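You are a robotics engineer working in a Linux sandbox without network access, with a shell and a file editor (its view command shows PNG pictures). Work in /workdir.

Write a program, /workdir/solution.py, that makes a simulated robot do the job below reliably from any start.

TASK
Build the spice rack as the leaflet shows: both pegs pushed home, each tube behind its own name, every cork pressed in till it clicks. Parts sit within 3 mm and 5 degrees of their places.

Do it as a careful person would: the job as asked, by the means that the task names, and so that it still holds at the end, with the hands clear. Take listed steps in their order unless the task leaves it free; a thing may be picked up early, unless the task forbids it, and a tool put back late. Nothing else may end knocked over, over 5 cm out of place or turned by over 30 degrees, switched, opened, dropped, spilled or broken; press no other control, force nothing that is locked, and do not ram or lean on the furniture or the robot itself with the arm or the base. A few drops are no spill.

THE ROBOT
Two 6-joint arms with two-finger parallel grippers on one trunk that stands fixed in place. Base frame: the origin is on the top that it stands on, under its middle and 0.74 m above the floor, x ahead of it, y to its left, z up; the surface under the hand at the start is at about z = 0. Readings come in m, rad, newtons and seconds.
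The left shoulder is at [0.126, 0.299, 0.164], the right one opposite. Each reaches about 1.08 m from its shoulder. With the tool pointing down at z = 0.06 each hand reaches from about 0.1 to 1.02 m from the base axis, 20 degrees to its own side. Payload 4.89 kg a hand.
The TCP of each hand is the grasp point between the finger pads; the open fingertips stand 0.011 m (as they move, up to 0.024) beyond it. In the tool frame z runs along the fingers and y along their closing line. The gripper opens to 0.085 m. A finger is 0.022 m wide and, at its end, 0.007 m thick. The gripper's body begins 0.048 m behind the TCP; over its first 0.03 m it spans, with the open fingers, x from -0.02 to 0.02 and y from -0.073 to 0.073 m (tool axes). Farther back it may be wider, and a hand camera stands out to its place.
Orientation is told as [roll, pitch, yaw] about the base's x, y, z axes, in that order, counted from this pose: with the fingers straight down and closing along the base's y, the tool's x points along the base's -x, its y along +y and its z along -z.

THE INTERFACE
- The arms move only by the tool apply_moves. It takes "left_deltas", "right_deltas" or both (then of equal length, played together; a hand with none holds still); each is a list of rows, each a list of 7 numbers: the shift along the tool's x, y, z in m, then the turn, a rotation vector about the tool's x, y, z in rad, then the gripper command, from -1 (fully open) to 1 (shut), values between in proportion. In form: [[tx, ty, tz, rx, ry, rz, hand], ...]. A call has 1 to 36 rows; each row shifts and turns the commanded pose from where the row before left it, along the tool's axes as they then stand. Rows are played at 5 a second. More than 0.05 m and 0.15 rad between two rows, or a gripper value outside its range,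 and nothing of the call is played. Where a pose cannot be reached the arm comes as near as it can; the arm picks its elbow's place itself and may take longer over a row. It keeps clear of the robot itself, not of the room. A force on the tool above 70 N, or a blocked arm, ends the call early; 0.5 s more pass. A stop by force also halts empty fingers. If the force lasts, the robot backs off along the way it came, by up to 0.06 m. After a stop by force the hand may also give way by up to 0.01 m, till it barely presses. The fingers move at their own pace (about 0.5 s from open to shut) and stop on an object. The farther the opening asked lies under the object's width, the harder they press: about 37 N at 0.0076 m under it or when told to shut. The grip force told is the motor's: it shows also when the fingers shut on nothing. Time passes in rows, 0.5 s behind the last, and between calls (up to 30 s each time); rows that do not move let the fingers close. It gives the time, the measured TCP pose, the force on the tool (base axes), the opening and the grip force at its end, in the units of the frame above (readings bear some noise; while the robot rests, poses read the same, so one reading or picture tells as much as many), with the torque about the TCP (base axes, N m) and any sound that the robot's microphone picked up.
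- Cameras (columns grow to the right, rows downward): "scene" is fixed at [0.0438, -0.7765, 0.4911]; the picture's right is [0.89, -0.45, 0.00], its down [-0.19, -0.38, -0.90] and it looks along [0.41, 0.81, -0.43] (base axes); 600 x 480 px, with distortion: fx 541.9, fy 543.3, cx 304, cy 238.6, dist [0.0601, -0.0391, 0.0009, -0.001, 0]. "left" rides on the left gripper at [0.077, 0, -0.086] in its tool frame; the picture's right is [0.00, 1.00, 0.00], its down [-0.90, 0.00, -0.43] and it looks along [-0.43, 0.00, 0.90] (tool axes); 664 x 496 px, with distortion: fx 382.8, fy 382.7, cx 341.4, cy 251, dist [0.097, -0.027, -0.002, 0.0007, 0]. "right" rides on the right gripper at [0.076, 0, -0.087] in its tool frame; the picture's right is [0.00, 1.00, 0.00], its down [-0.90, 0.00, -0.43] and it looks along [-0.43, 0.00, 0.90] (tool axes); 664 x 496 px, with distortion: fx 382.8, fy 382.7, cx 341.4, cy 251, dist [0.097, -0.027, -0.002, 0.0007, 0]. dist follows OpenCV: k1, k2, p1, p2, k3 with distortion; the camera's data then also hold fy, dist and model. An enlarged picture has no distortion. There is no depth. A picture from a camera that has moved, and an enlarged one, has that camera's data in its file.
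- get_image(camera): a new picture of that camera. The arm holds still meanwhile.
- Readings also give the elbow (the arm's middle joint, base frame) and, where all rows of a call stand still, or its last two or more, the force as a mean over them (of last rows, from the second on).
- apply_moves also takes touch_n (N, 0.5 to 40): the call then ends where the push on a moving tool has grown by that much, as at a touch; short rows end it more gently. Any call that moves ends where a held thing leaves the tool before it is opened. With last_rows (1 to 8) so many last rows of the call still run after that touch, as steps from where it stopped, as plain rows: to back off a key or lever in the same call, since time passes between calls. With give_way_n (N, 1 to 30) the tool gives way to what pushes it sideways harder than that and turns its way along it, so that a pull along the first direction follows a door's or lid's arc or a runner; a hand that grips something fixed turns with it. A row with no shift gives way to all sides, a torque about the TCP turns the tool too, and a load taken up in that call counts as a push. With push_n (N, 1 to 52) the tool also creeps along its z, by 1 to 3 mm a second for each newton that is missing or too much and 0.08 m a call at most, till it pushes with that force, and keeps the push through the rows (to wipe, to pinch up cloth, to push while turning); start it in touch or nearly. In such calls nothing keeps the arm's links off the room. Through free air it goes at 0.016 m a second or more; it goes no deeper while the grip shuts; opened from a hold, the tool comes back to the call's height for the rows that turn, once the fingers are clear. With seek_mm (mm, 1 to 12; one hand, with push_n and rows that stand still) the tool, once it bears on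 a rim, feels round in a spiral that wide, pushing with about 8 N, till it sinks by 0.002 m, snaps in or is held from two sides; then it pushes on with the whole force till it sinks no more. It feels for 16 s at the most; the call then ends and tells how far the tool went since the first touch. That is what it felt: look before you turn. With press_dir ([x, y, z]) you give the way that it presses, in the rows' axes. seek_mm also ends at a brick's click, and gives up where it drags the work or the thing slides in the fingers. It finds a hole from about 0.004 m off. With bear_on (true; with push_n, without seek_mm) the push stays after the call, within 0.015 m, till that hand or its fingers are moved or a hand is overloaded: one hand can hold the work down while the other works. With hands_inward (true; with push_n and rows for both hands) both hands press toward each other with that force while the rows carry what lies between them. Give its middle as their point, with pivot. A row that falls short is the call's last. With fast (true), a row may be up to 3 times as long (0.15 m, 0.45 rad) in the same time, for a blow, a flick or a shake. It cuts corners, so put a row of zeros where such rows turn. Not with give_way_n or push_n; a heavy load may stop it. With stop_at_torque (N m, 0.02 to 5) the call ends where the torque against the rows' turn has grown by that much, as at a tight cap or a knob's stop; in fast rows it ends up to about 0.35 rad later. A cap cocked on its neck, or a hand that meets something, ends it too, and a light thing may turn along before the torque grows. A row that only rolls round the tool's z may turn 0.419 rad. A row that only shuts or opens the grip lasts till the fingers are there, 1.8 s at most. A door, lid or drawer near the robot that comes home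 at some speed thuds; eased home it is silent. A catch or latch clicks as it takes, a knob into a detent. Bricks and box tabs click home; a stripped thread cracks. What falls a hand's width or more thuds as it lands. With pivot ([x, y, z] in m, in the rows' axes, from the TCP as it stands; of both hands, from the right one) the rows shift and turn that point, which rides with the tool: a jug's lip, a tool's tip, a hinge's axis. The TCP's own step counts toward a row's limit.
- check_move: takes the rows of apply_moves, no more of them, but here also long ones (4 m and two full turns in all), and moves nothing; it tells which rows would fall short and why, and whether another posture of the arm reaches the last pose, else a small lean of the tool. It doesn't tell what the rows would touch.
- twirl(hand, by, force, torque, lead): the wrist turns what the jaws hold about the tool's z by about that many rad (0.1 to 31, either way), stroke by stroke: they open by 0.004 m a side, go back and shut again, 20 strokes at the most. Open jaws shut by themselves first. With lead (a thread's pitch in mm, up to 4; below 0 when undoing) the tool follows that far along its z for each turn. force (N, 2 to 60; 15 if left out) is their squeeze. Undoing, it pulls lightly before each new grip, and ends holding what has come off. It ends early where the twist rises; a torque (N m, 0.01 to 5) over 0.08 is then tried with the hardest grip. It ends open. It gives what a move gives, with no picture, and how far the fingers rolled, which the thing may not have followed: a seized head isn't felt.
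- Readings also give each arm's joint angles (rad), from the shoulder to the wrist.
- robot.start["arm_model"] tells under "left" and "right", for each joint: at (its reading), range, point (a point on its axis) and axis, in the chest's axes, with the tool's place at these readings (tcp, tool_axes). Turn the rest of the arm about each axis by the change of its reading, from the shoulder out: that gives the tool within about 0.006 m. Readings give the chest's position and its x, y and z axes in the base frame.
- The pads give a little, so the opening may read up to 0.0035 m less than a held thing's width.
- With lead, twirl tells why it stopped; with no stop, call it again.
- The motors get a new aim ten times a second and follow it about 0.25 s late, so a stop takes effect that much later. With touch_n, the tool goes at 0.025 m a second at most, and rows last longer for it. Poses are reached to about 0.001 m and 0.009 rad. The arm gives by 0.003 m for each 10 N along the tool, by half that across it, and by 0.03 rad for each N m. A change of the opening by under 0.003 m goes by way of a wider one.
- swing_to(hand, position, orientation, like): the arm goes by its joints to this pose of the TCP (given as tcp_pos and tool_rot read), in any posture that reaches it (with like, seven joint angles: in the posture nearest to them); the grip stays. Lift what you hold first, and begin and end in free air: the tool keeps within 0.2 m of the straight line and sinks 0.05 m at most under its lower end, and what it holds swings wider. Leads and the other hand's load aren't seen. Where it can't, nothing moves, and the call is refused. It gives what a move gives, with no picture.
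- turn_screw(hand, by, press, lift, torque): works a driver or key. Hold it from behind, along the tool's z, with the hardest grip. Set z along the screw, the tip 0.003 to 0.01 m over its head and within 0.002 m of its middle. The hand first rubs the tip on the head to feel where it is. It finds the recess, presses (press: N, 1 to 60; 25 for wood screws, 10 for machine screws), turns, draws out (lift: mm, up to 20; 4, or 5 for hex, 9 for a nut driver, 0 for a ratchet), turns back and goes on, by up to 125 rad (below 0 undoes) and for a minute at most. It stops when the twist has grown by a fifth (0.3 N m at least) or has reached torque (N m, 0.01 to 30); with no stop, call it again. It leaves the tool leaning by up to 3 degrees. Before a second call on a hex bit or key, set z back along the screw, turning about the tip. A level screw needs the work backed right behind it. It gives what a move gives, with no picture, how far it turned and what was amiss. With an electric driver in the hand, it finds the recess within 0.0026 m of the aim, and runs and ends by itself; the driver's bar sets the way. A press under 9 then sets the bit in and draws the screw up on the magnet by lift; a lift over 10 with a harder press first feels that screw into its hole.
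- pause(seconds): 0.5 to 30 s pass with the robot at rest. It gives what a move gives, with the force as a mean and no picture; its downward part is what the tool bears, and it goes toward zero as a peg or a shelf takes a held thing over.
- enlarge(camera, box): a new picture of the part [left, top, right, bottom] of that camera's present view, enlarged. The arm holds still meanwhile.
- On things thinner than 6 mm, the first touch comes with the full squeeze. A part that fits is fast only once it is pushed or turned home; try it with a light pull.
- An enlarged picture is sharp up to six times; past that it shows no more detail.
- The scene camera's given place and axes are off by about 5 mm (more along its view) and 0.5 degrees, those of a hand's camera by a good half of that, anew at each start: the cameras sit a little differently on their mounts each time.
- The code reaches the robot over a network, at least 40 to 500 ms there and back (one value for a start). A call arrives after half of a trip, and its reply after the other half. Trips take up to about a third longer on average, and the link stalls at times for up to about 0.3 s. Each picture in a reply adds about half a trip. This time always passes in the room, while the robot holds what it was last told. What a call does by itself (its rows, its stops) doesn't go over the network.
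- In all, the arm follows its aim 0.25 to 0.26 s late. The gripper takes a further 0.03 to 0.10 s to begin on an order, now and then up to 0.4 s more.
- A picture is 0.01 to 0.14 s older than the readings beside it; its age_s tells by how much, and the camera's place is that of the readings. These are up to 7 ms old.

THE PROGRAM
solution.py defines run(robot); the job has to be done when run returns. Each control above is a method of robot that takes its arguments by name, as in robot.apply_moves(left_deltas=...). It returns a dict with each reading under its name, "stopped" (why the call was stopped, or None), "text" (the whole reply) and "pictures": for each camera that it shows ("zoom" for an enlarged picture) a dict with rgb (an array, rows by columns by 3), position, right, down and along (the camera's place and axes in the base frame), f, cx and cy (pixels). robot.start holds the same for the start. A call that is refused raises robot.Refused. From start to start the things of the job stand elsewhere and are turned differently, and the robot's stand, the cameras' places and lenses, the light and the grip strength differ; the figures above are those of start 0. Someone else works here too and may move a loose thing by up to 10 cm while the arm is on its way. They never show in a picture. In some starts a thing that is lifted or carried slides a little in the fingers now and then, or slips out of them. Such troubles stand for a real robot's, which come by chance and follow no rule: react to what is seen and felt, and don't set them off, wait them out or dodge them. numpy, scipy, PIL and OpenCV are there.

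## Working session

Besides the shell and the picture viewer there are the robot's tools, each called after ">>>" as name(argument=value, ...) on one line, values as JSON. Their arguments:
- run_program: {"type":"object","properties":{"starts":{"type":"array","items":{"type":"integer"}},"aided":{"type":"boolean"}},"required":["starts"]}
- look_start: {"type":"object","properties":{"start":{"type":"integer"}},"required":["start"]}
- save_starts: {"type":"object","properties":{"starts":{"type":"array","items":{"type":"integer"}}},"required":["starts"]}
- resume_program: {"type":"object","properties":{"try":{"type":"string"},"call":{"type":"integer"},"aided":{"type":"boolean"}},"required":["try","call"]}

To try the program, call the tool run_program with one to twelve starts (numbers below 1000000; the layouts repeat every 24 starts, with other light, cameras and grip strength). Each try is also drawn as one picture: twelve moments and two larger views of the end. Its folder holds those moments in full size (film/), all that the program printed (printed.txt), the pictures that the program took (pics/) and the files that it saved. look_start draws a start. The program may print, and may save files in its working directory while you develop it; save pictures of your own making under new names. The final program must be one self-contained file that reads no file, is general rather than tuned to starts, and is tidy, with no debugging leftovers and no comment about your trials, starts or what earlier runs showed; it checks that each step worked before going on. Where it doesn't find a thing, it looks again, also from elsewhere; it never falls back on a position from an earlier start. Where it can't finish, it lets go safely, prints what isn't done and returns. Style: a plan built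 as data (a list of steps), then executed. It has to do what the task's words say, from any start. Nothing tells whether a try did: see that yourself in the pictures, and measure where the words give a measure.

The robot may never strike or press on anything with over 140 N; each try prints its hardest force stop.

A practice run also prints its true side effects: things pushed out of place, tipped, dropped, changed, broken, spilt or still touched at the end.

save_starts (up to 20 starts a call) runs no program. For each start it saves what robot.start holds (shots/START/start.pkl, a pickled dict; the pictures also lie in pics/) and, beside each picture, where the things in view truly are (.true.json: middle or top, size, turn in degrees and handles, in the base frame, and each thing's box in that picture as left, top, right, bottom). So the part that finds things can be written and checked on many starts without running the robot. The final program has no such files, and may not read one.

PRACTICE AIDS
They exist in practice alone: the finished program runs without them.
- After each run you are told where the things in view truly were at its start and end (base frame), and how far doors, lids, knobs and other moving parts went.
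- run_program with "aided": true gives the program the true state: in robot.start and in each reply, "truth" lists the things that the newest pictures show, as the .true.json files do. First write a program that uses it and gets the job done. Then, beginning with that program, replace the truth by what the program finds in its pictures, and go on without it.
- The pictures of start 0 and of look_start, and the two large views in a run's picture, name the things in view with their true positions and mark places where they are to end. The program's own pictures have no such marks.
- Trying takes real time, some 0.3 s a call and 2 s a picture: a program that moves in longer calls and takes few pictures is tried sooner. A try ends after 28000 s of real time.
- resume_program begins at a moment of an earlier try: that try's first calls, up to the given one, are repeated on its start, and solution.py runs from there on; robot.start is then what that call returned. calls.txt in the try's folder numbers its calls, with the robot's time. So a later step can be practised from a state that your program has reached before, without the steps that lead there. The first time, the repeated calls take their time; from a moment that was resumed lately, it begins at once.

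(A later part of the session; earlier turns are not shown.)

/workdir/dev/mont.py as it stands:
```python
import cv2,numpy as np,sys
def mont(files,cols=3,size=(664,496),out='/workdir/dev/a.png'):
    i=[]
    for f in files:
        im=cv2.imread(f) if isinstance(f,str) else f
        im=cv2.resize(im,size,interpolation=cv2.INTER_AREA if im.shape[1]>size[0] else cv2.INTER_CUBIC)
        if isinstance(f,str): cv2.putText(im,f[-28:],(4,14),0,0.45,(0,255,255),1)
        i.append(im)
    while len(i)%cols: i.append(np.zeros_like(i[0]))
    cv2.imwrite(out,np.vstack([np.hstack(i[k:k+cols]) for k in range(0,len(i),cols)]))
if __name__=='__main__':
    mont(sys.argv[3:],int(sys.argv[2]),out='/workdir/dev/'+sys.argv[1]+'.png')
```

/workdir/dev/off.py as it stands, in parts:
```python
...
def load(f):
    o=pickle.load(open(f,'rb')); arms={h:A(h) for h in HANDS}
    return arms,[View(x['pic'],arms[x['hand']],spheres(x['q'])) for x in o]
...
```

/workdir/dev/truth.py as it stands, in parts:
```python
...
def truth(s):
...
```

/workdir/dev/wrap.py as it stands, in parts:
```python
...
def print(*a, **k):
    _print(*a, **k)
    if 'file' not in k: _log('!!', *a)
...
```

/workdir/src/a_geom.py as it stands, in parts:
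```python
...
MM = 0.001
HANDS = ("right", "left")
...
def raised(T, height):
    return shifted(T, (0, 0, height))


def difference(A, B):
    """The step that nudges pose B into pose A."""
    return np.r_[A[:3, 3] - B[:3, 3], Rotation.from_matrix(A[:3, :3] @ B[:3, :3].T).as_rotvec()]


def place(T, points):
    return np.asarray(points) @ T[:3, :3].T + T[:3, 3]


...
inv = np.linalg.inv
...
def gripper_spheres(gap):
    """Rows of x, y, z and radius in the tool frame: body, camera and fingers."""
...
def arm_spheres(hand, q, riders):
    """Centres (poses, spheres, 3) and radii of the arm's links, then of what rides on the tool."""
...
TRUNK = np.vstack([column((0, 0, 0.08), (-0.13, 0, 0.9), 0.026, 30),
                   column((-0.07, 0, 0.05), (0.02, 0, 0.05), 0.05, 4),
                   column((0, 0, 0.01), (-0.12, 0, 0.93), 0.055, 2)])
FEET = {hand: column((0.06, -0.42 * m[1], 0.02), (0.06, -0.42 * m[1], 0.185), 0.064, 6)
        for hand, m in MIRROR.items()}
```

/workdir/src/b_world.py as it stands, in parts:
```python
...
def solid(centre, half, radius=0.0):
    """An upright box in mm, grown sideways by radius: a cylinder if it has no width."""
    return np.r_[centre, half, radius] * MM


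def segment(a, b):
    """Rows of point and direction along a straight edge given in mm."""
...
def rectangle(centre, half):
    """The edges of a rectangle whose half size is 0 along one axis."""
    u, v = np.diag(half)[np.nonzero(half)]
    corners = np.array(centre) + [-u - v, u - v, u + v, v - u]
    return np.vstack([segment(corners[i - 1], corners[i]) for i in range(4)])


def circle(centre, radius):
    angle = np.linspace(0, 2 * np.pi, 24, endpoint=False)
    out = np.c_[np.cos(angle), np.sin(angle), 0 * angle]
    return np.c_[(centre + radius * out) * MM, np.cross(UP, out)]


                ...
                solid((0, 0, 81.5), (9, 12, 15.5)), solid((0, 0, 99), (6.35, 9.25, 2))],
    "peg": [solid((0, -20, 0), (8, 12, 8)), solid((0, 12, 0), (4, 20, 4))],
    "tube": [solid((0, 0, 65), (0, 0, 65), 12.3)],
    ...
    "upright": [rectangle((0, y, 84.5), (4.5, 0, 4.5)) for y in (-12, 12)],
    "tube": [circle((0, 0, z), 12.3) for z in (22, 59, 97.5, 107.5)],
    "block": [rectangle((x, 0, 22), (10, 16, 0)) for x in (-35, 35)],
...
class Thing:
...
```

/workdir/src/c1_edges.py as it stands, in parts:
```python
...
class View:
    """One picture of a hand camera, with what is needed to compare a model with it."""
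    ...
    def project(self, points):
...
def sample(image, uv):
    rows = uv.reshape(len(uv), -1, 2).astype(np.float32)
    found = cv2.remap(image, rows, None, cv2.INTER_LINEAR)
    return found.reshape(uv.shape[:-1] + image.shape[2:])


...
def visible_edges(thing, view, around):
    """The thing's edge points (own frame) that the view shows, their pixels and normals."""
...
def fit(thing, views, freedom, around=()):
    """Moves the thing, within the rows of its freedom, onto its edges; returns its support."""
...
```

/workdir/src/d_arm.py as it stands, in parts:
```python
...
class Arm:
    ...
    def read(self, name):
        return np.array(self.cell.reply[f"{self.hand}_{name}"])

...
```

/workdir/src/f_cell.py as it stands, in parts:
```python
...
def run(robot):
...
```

```bash
cd /workdir; ls runs/017_start0/pics | tr '\n' ' '; ls runs/017_start0/film; sed -n 150,165p runs/017_start0/calls.txt | cut -c1-300
```

```text
000_left.json 000_left.png 000_right.json 000_right.png 000_scene.json 000_scene.png 007_left.json 007_left.png 009_left.json 009_left.png 012_left.json 012_left.png 014_left.json 014_left.png 018_right.json 018_right.png 021_right.json 021_right.png 023_right.json 023_right.png 026_right.json 026_right.png 029_right.json 029_right.png 031_right.json 031_right.png 034_right.json 034_right.png 036_right.json 036_right.png 041_left.json 041_left.png 043_left.json 043_left.png 046_left.json 046_left.png 048_left.json 048_left.png 051_left.json 051_left.png 069_left.json 069_left.png 077_left.json 077_left.png 081_right.json 081_right.png 099_right.json 099_right.png 110_right.json 110_right.png 121_right.json 121_right.png 133_right.json 133_right.png 135_right.json 135_right.png 152_right.json 152_right.png 163_right.json 163_right.png 165_right.json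 165_right.png 179_right.json 179_right.png 190_right.json 190_right.png 193_right.json 193_right.png 207_left.json 207_left.png 209_left.json 209_left.png 211_left.json 211_left.png 215_left.json 215_left.png 00_0s.png
01_23s.png
02_43s.png
03_70s.png
04_111s.png
05_131s.png
06_170s.png
07_205s.png
08_241s.png
09_287s.png
10_345s.png
11_400s.png
150 300.4 s apply_moves
151 300.7 s get_image
152 302.9 s apply_moves
153 304.7 s apply_moves
154 305.9 s apply_moves
155 307.2 s apply_moves
156 308.4 s apply_moves
157 309.6 s apply_moves
158 313.7 s apply_moves
159 315.3 s apply_moves
160 318.2 s apply_moves
161 318.5 s get_image
162 323.5 s apply_moves
163 323.8 s get_image
164 325.7 s apply_moves
165 327.5 s apply_moves
```

View /workdir/runs/017_start0/film.png

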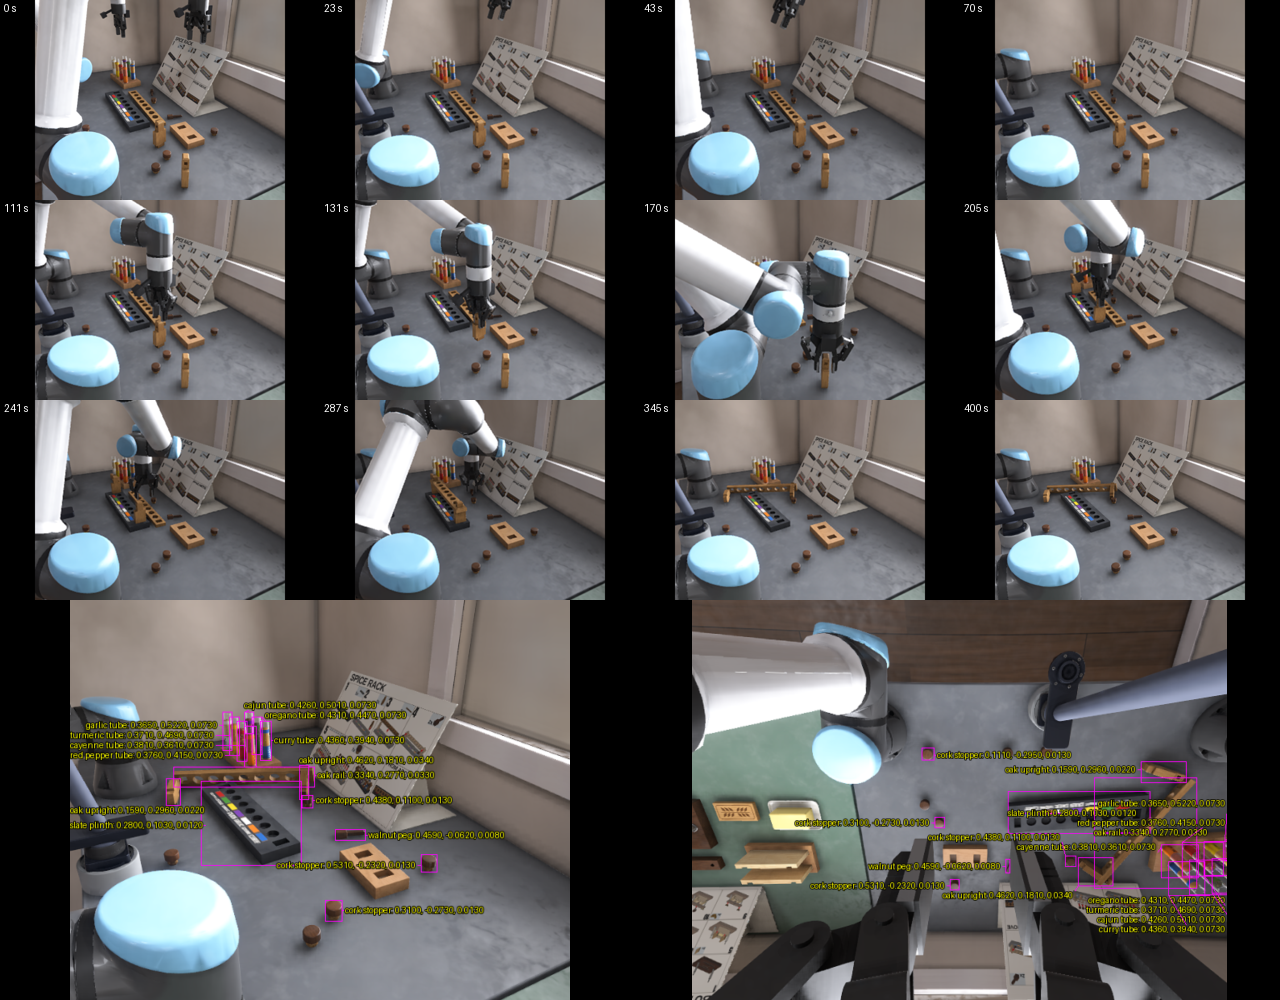

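```bash
cd /workdir; P=runs/017_start0/pics; python3 dev/mont.py a 3 $P/099_right.png $P/110_right.png $P/121_right.png $P/179_right.png $P/190_right.png $P/193_right.png
```

```text
(no output)
```

View /workdir/dev/a.png

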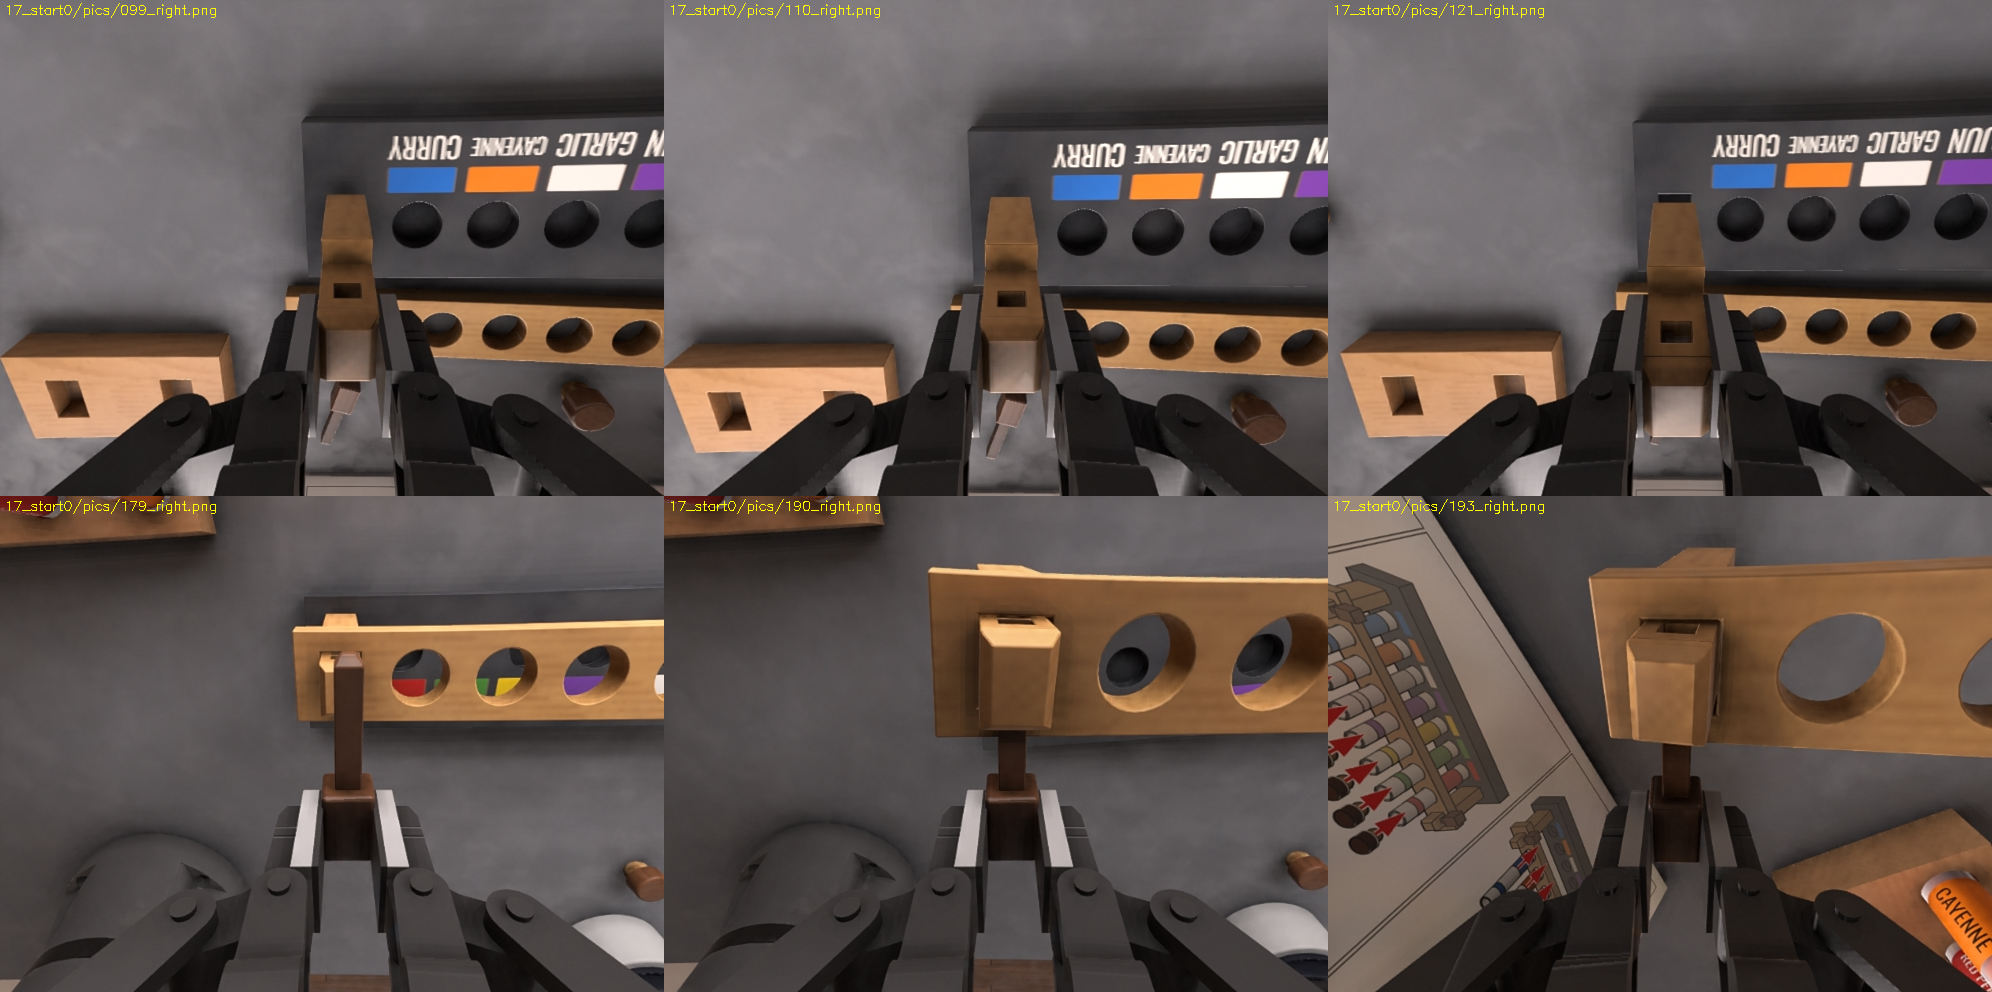

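```bash
cd /workdir; cat > dev/rec.py <<'EOF'
"""offline access to a run's recorded views and fits"""
import glob,pickle,sys,os,json
os.chdir('/workdir'); sys.path.insert(0,'/workdir/dev')
for f in sorted(glob.glob('/workdir/src/[a-f]*.py')): exec(compile(open(f).read(),f,'exec'))
from mont import mont
np.set_printoptions(precision=2,suppress=True,linewidth=170)
class A_:
    def __init__(s,h): s.hand=h; s.mount=np.zeros(6)
class Run:
    def __init__(s,name):
        s.dir=sorted(glob.glob(f'/workdir/runs/{name}*'))[0]
        s.rec=pickle.load(open(s.dir+'/rec.pkl','rb'))
        s.pics=[f for f in sorted(glob.glob(s.dir+'/pics/*.png'),key=lambda f:int(os.path.basename(f).split('_')[0])) if not os.path.basename(f).startswith('000')]
        s.vrec={r[1]:r for r in s.rec if r[0]=='view'}
        s.fits=[r for r in s.rec if r[0]=='fit']; s.states=[r for r in s.rec if r[0]=='state']
        s.arms={h:A_(h) for h in HANDS}
        if s.states:
            for h in HANDS: s.arms[h].mount=s.states[-1][4][h]
        s.pics=s.pics[len(s.pics)-len(s.vrec):]
    def view(s,n):
        _,_,hand,qs,T,lens=s.vrec[n]
        S=[TRUNK]
        for h in HANDS:
            c,r=arm_spheres(h,qs[h][0],gripper_spheres(qs[h][1])); S+=[np.c_[c[0],r],FEET[h]]
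        v=View(dict(lens,rgb=cv2.imread(s.pics[n])[:,:,::-1]),s.arms[hand],np.vstack(S)); v.tool=T; v.n=n; v.gap=qs[hand][1]
        return v
    def fits_of(s,n,who=None): return [f for f in s.fits if f[5]==[n] and (who is None or f[1]==who)]
def crop(view,layers,around=(),size=(660,660),pad=25,box=None):
    """layers: [(thing,colour)]"""
    uvs=[visible_edges(t,view,list(around))[1] for t,_ in layers]
    a=np.vstack(uvs+[view.project(layers[0][0].middle)[None]]); lo,hi=np.clip(a.min(0)-pad,0,view.size),np.clip(a.max(0)+pad,0,view.size)
    if box: lo,hi=np.array(box[:2]),np.array(box[2:])
    k=min(np.array(size)/(hi-lo)); c=(lo+hi)/2; t=np.array(size)/2-k*c
    im=cv2.warpAffine(view.rgb[:,:,::-1].astype(np.uint8),np.array([[k,0,t[0]],[0,k,t[1]]]),size,flags=cv2.INTER_CUBIC)
    for uv,(_,col) in zip(uvs,layers):
        for u in uv*k+t: cv2.circle(im,(int(u[0]*16),int(u[1]*16)),22,col,-1,cv2.LINE_AA,4)
    cv2.putText(im,f'v{view.n}',(4,16),0,0.6,(0,255,255),1)
    return im
RED,GREEN=(0,0,255),(0,255,0)
def show(run,items,cols=3,size=(660,660)):
    ims=[]
    for n,who in items:
        v=run.view(n)
        for f in run.fits_of(n,who):
            ims.append(crop(v,[(Thing(f[2],f[3]),RED),(Thing(f[2],f[4]),GREEN)],[Thing(k,T) for k,T in f[8]],size))
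    mont(ims,min(cols,len(ims)),size)
if __name__=='__main__':
    show(Run(sys.argv[1]),[(int(a.split(':')[0]),(a.split(':')+[None])[1]) for a in sys.argv[2:]])
EOF
python3 dev/rec.py 017 17:measure_hold 20:measure_hold 22:measure_hold 27 28:measure_hold 28:measure_seat
```

```text
(no output)
```

View /workdir/dev/a.png

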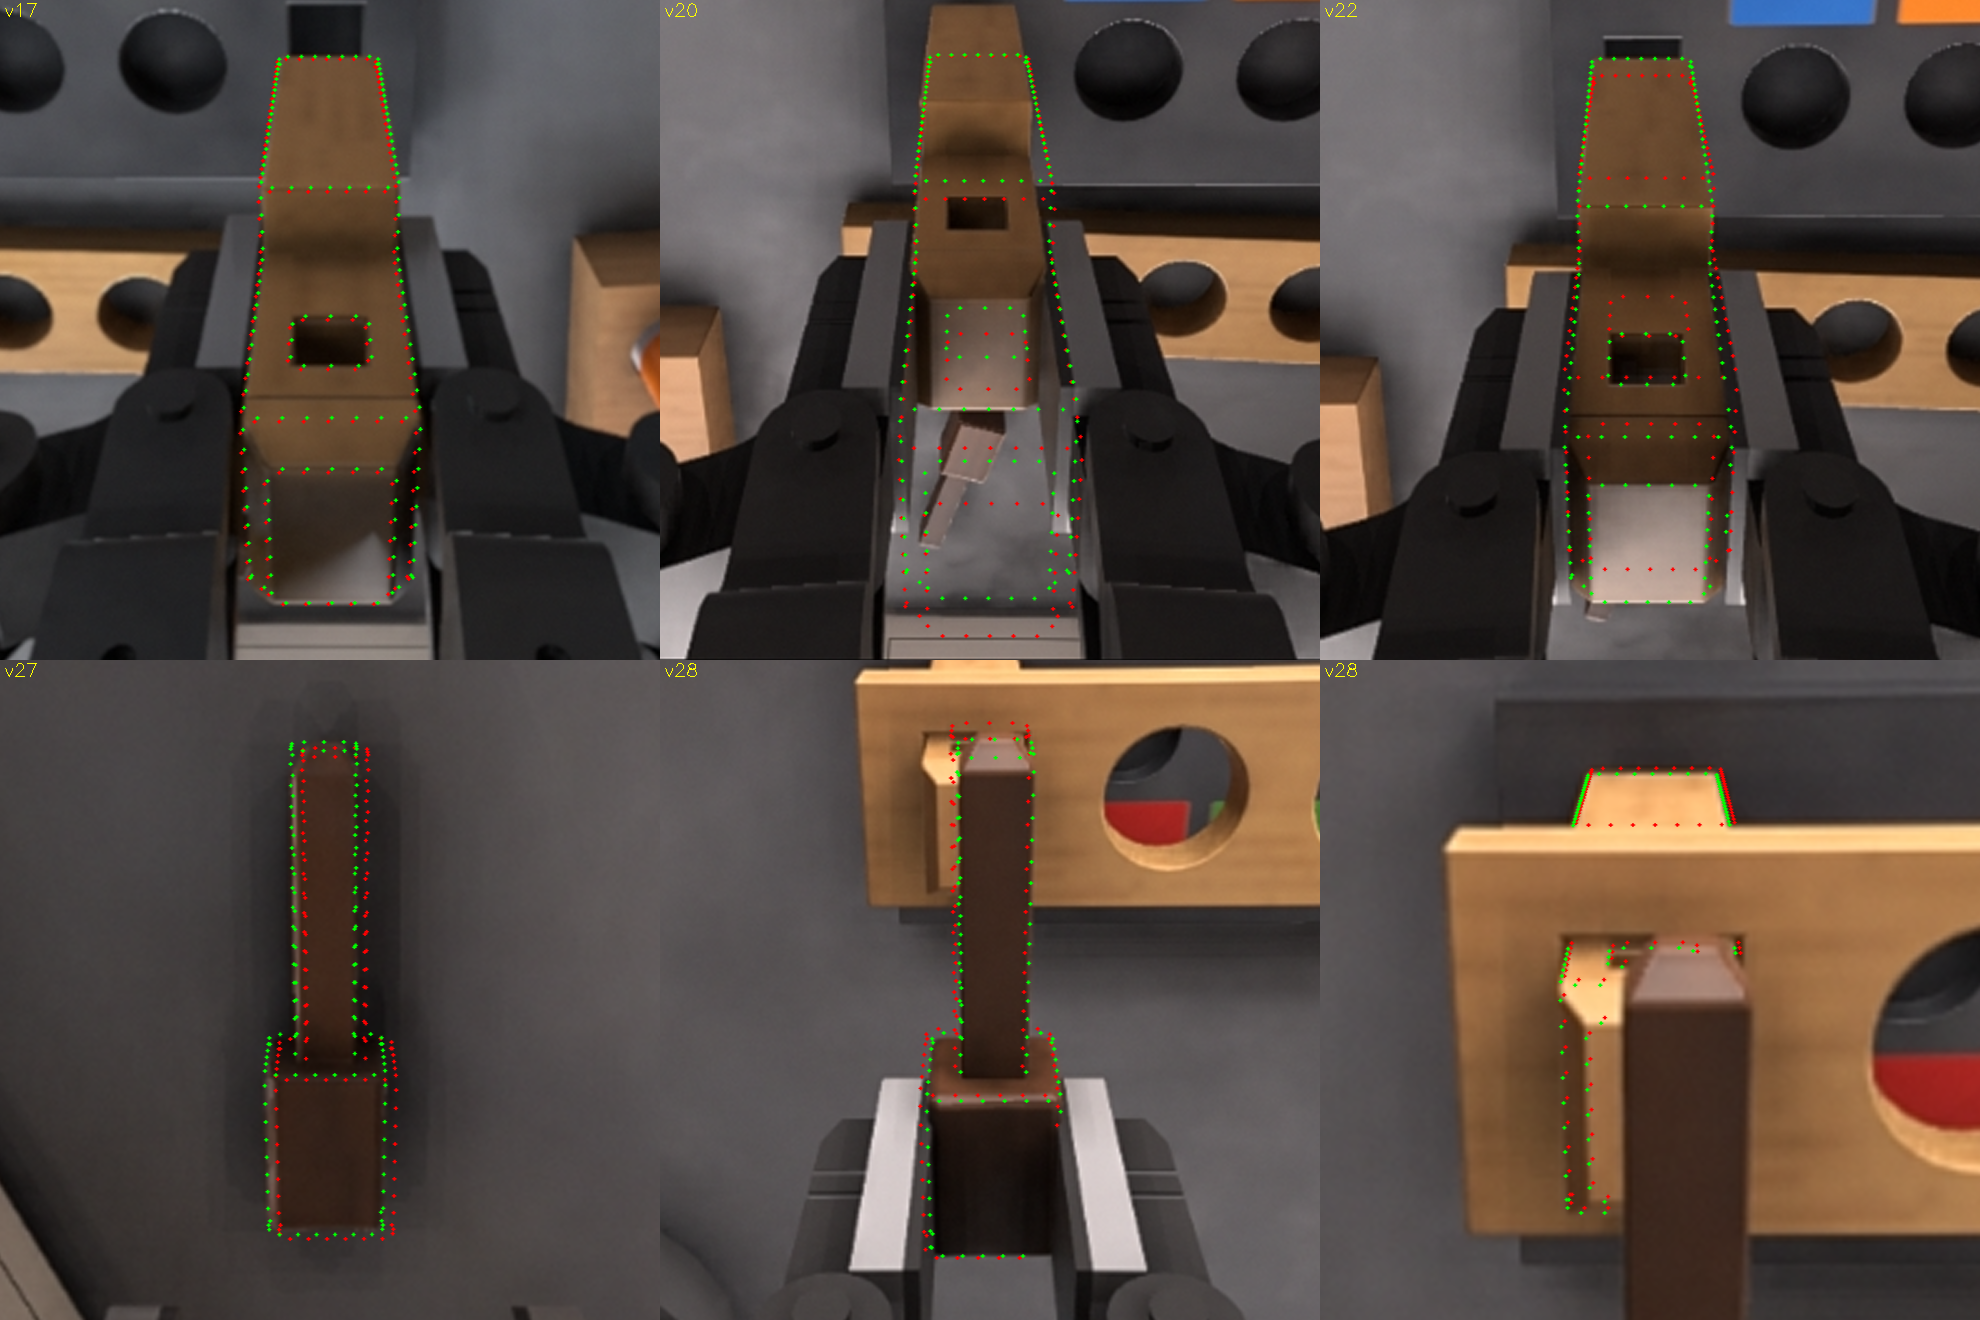

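```bash
cd /workdir; cat > /tmp/t7.py <<'EOF'
import sys; sys.path.insert(0,'/workdir/dev')
from rec import *
r=Run('017')
ims=[]
for n in (20,21):
    v=r.view(n); f=r.fits_of(20,'measure_hold')[0]; hold=inv(r.view(20).tool)@f[3]; tool=v.tool
    best=None
    for s in np.arange(0,0.036,0.007):
        t=Thing('upright',raised(tool@hold,-s)); x,y,z=tool[:3,:3].T; lever=t.T[:3,3]-place(tool,(0,0,0.015))
        fr=np.array([0.15*np.r_[np.cross(y,lever),y],np.r_[0.006*z,0,0,0],np.r_[0.004*x,0,0,0],np.r_[0.0005*y,0,0,0]])
        sc=fit(t,[v],fr); d=difference(inv(tool)@t.T,hold); print(n,round(s*1e3),round(sc,2),d*1e3)
        if best is None or sc>best[0]: best=(sc,t)
    ims.append(crop(v,[(best[1],GREEN)]))
v=r.view(17); f=r.fits_of(17,'measure_hold')[0]; ims.append(crop(v,[(Thing('upright',f[4]),GREEN)],box=(290,320,400,450)))
v=r.view(28); f=r.fits_of(28,'measure_hold')[0]; ims.append(crop(v,[(Thing('peg',f[3]),GREEN)],box=(315,135,385,205)))
ims.append(crop(v,[(Thing('peg',f[3]),GREEN)],box=(295,265,405,375)))
v=r.view(29); f=r.fits_of(28,'measure_hold')[0]; ims.append(crop(v,[(Thing('peg',f[3]),GREEN)],box=(290,105,420,245)))
mont(ims,3,(660,660))
EOF
python3 /tmp/t7.py
```

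```text
20 0 0.46 [ -3.11  -0.09   2.69  -0.   -53.83   0.  ]
20 7 0.45 [ 10.03   0.24   7.7    0.   123.72   0.  ]
20 14 0.53 [ -2.77  -0.42  17.11  -0.   -70.52   0.  ]
20 21 0.85 [ 0.24 -0.74 30.74  0.   -0.49  0.  ]
20 28 0.85 [ 0.23 -0.74 30.71 -0.   -0.7   0.  ]
20 35 0.85 [ 0.23 -0.74 30.74 -0.   -0.58  0.  ]
21 0 0.5 [ -2.31  -0.15   4.23  -0.   -54.96   0.  ]
21 7 0.56 [ -2.73  -0.43  12.29  -0.   -73.33   0.  ]
21 14 0.86 [ 0.77 -0.69 25.86 -0.    3.66  0.  ]
21 21 0.86 [ 0.81 -0.69 25.85 -0.    3.83  0.  ]
21 28 0.86 [ 0.8  -0.69 25.88 -0.    3.96 -0.  ]
21 35 0.86 [ 0.83 -0.7  25.86 -0.    4.16  0.  ]
```

View /workdir/dev/a.png

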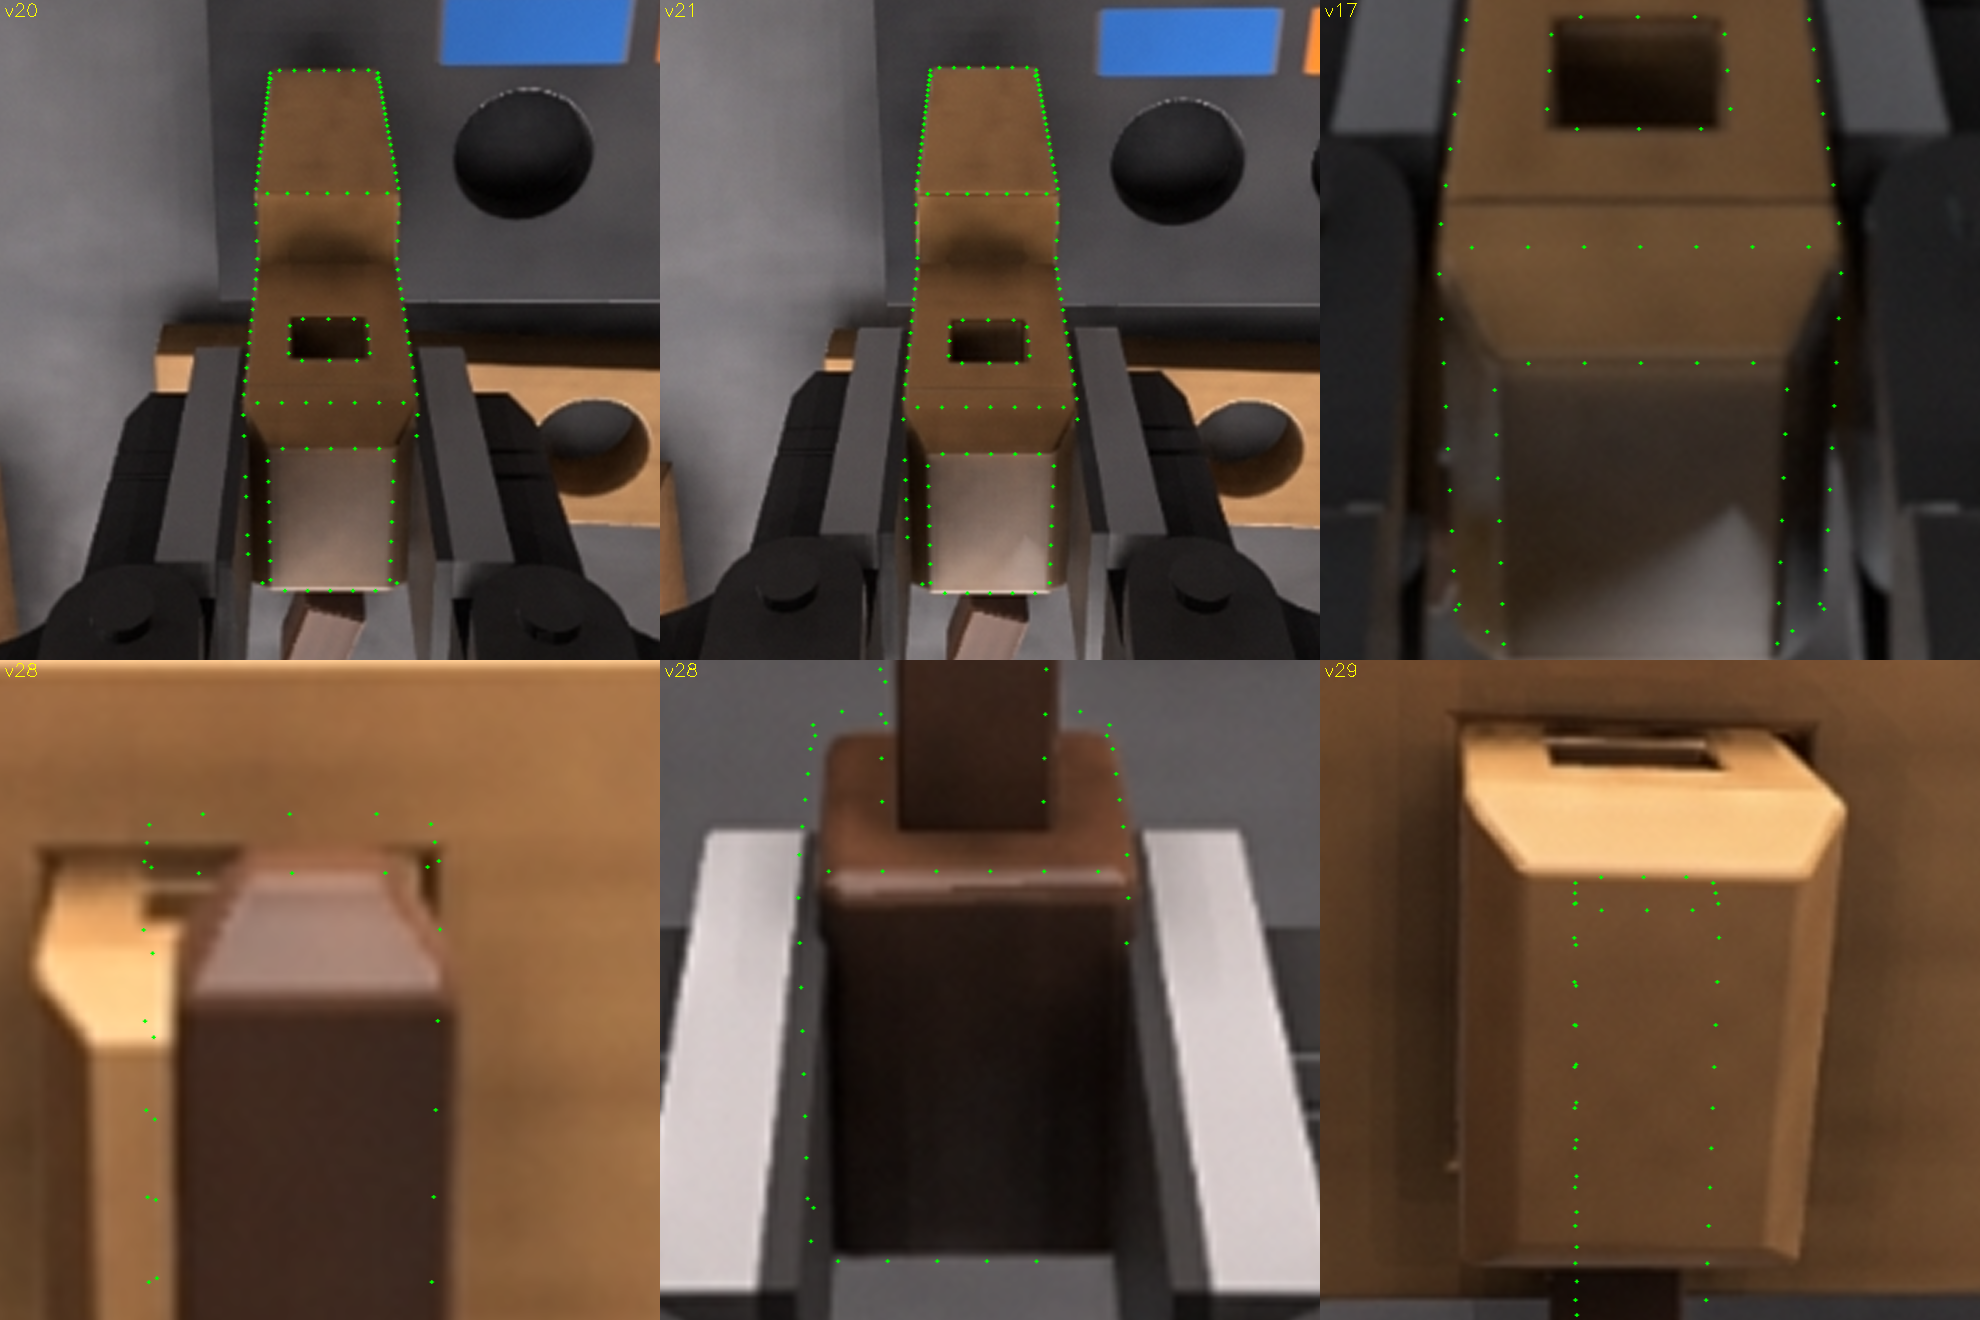

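```bash
cd /workdir; python3 - <<'EOF'
import re
p='src/b_world.py'; s=open(p).read()
s=s.replace('''    "peg": [solid((0, -20, 0), (8, 12, 8)), solid((0, 12, 0), (4, 20, 4))],''','''    "peg": [solid((0, -20, 0), (7.9, 11.8, 7.7)), solid((0, 9.9, 0), (4, 18.1, 4))],''')
s=s.replace('''    "tube": [circle((0, 0, z), 12.3) for z''','''    "peg": [rectangle((0, 32, 0), (2, 0, 2))] + [segment((4 * x, 28, 4), (2 * x, 32, 2)) for x in (-1, 1)],
    "tube": [circle((0, 0, z), 12.3) for z''')
open(p,'w').write(s)
EOF
cat > /tmp/t7.py <<'EOF'
import sys; sys.path.insert(0,'/workdir/dev')
from rec import *
r=Run('017')
ims=[]
f=r.fits_of(28,'measure_hold')[0]; hold=inv(r.view(28).tool)@f[3]
for n in (28,29):
    v=r.view(n);  tool=v.tool
    for wx in (0.004,0.001):
        t=Thing('peg',tool@hold); x,y,z=tool[:3,:3].T; lever=t.T[:3,3]-place(tool,(0,0,0.015))
        fr=np.array([0.1*np.r_[np.cross(y,lever),y],np.r_[0.006*z,0,0,0],np.r_[wx*x,0,0,0],np.r_[0.0007*y,0,0,0]])
        sc=fit(t,[v],fr); d=difference(inv(tool)@t.T,hold); print(n,round(sc,2),d*1e3)
    ims.append(crop(v,[(t,GREEN)]))
for n in (27,34):
    v=r.view(n); f=r.fits_of(n)[0]; t=Thing('peg',f[3]); print(fit(t,[v],f[7]),difference(t.T,f[4])*1e3); ims.append(crop(v,[(t,GREEN)]))
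mont(ims,4,(500,500))
EOF
python3 /tmp/t7.py
```

```text
28 0.75 [-1.29  0.61  0.91  0.   13.31  0.  ]
28 0.75 [-1.18  0.61  0.69  0.   17.09  0.  ]
29 0.34 [ 2.38  0.22 -4.73  0.   97.96 -0.  ]
29 0.35 [ 1.82  0.37 -3.5  -0.   71.4  -0.  ]
0.7544812936806781 [-0.09 -0.31  0.    0.    0.    0.55]
0.7176664454499412 [-0.25  0.06  0.    0.    0.    0.38]
```

View /workdir/dev/a.png

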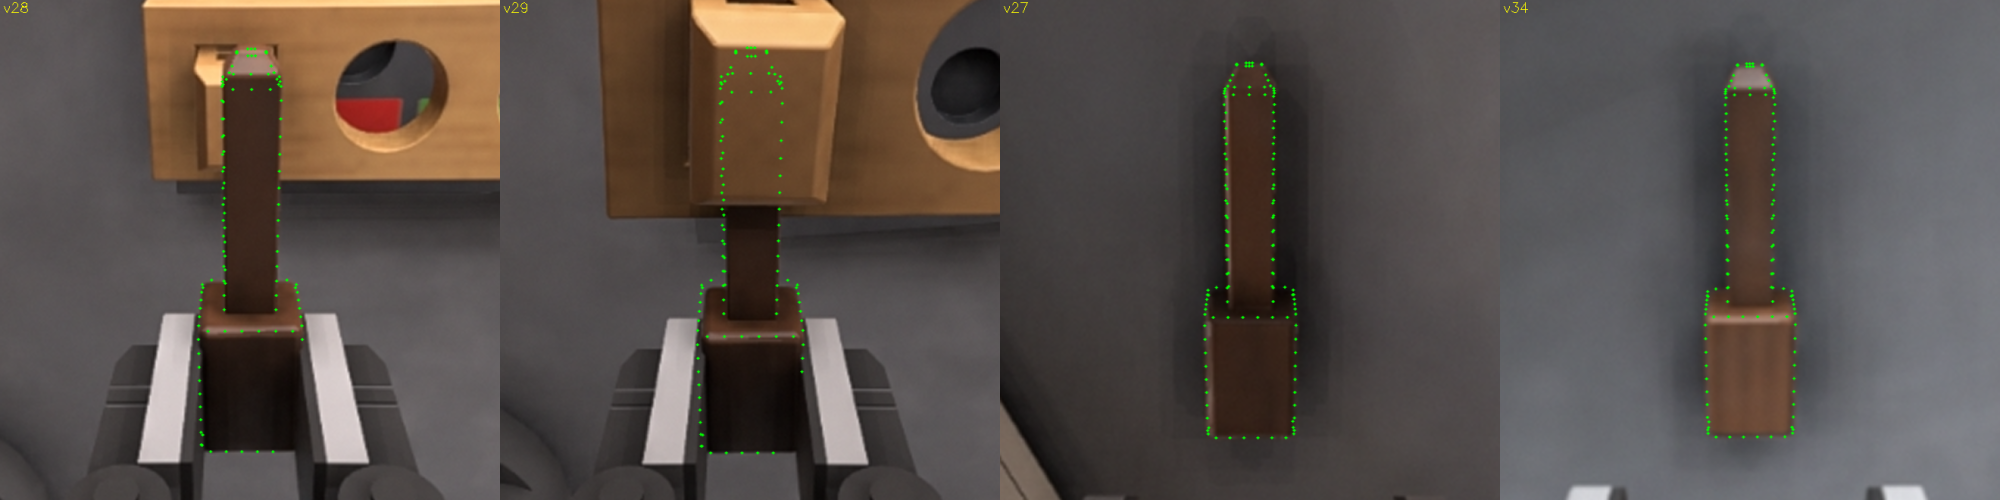

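```bash
cd /workdir; cat > /tmp/t8.py <<'EOF'
import sys; sys.path.insert(0,'/workdir/dev')
from rec import *
r=Run('017')
f=r.fits_of(28,'measure_hold')[0]; v=r.view(28); T=f[3]
def prof(v,T,y,z,half):
    xs=np.arange(-half-3,half+3,0.02); P=place(T,np.c_[xs,y+0*xs,z+0*xs]*MM); c=sample(v.rgb,v.project(P)[None])[0].mean(1)
    out=[]
    for g in (1,2.2):
        d=np.abs(gaussian_filter1d(c**g,8,order=1)); n=len(xs)//2
        a,b=xs[np.argmax(d[:n])],xs[n+np.argmax(d[n:])]; out+=[round(b-a,2),round((a+b)/2,2)]
    return out,c[::12].round()
for y in (0,5,10): print(prof(v,T,y,4,4))
for n in (27,34):
    v=r.view(n); T=r.fits_of(n)[0][4]
    for y in (5,15): print(n,prof(v,T,y,4,4)[0])
    print(n,prof(v,T,-20,7,8)[0])
EOF
python3 /tmp/t8.py; grep -o '"name": "[^"]*peg[^}]*' start0/pics/*.json shots/0/pics/000_right.true.json 2>/dev/null | head -3; python3 -c "
import pickle
T=pickle.load(open('/workdir/dev/truth.pkl','rb'))
for t in T[0]: print(t)" | cut -c1-220 | awk '!s[$2$3]++' | head -20
```

```text
([np.float64(7.86), np.float64(0.67), np.float64(7.98), np.float64(0.65)], array([89., 89., 90., 91., 90., 90., 90., 90., 91., 90., 90., 90., 90., 91., 91., 75., 48., 35., 39., 40., 40., 40., 40., 40., 40., 41., 40., 39., 39., 39., 40., 39.,
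       40., 40., 40., 40., 39., 40., 40., 40., 40., 39., 40., 40., 39., 38., 39., 45., 61., 90., 94., 94., 93., 92., 91., 91., 91., 91., 91.], dtype=float32))
([np.float64(7.6), np.float64(0.54), np.float64(7.74), np.float64(0.53)], array([83., 83., 82., 82., 80., 80., 80., 80., 80., 79., 79., 79., 78., 78., 79., 67., 48., 34., 41., 42., 42., 43., 43., 42., 43., 43., 42., 43., 43., 43., 43., 42.,
       43., 43., 43., 43., 43., 43., 43., 43., 43., 43., 43., 43., 42., 42., 43., 52., 64., 71., 73., 71., 70., 71., 70., 70., 70., 69., 70.], dtype=float32))
([np.float64(7.66), np.float64(0.51), np.float64(7.72), np.float64(0.5)], array([66., 64., 62., 61., 60., 59., 58., 57., 56., 55., 56., 55., 55., 56., 56., 50., 39., 35., 41., 41., 41., 41., 41., 42., 42., 42., 42., 42., 42., 42., 43., 43.,
       43., 42., 43., 43., 43., 43., 43., 43., 43., 43., 43., 44., 44., 43., 44., 51., 60., 61., 56., 52., 51., 51., 51., 50., 50., 49., 49.], dtype=float32))
27 [np.float64(7.6), np.float64(0.56), np.float64(7.62), np.float64(0.53)]
27 [np.float64(8.26), np.float64(0.11), np.float64(8.18), np.float64(0.11)]
27 [np.float64(15.62), np.float64(-0.21), np.float64(15.6), np.float64(-0.18)]
34 [np.float64(10.36), np.float64(1.22), np.float64(10.38), np.float64(1.23)]
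34 [np.float64(4.94), np.float64(1.23), np.float64(3.72), np.float64(1.84)]
34 [np.float64(14.7), np.float64(-0.61), np.float64(14.68), np.float64(-0.6)]
shots/0/pics/000_right.true.json:"name": "walnut peg", "centre": [0.472, 0.208, 0.008], "size": [0.016, 0.064, 0.016], "yaw": 157.0, "tilt": 0, "foot_top_z": [0.0, 0.016], "box": [589, 19, 669, 67]
shots/0/pics/000_right.true.json:"name": "walnut peg", "centre": [0.459, -0.06, 0.008], "size": [0.016, 0.064, 0.016], "yaw": -107.0, "tilt": 0, "foot_top_z": [0.0, 0.016], "box": [301, -3, 331, 71]
{'name': 'slate plinth', 'centre': [0.29, 0.102, 0.012], 'size': [0.36, 0.085, 0.024], 'yaw': -89.0, 'tilt': 0, 'foot_top_z': [0.0, 0.024], 'box': [167, 215, 276, 318]}
{'name': 'oak upright', 'centre': [0.318, -0.203, 0.051], 'size': [0.018, 0.044, 0.101], 'yaw': 105.0, 'tilt': 0, 'foot_top_z': [0.0, 0.101], 'box': [282, 287, 314, 357]}
{'name': 'walnut peg', 'centre': [0.472, 0.208, 0.008], 'size': [0.016, 0.064, 0.016], 'yaw': 157.0, 'tilt': 0, 'foot_top_z': [0.0, 0.016], 'box': [277, 214, 284, 230]}
{'name': 'oak rail', 'centre': [0.38, 0.086, 0.007], 'size': [0.36, 0.044, 0.014], 'yaw': -91.0, 'tilt': 0, 'foot_top_z': [0.0, 0.014], 'box': [223, 216, 314, 303]}
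{'name': 'red pepper tube', 'centre': [0.376, 0.415, 0.073], 'size': [0.025, 0.024, 0.13], 'yaw': -84.0, 'tilt': 0, 'foot_top_z': [0.008, 0.138], 'box': [200, 145, 212, 193]}
{'name': 'oregano tube', 'centre': [0.431, 0.447, 0.073], 'size': [0.025, 0.024, 0.13], 'yaw': -84.0, 'tilt': 0, 'foot_top_z': [0.008, 0.138], 'box': [218, 140, 230, 185]}
{'name': 'turmeric tube', 'centre': [0.371, 0.469, 0.073], 'size': [0.025, 0.024, 0.13], 'yaw': -84.0, 'tilt': 0, 'foot_top_z': [0.008, 0.138], 'box': [191, 140, 203, 186]}
{'name': 'cajun tube', 'centre': [0.426, 0.501, 0.073], 'size': [0.025, 0.024, 0.13], 'yaw': -84.0, 'tilt': 0, 'foot_top_z': [0.008, 0.138], 'box': [209, 134, 220, 160]}
{'name': 'garlic tube', 'centre': [0.365, 0.522, 0.073], 'size': [0.025, 0.024, 0.13], 'yaw': -84.0, 'tilt': 0, 'foot_top_z': [0.008, 0.138], 'box': [183, 134, 194, 180]}
{'name': 'cayenne tube', 'centre': [0.381, 0.361, 0.073], 'size': [0.025, 0.024, 0.13], 'yaw': -84.0, 'tilt': 0, 'foot_top_z': [0.008, 0.138], 'box': [209, 151, 223, 200]}
{'name': 'curry tube', 'centre': [0.436, 0.394, 0.073], 'size': [0.025, 0.024, 0.13], 'yaw': -84.0, 'tilt': 0, 'foot_top_z': [0.008, 0.138], 'box': [228, 145, 241, 192]}
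{'name': 'cork stopper', 'centre': [0.438, 0.11, 0.013], 'size': [0.027, 0.026, 0.025], 'yaw': 73.0, 'tilt': 0, 'foot_top_z': [0.0, 0.025], 'box': [278, 234, 291, 249]}
```

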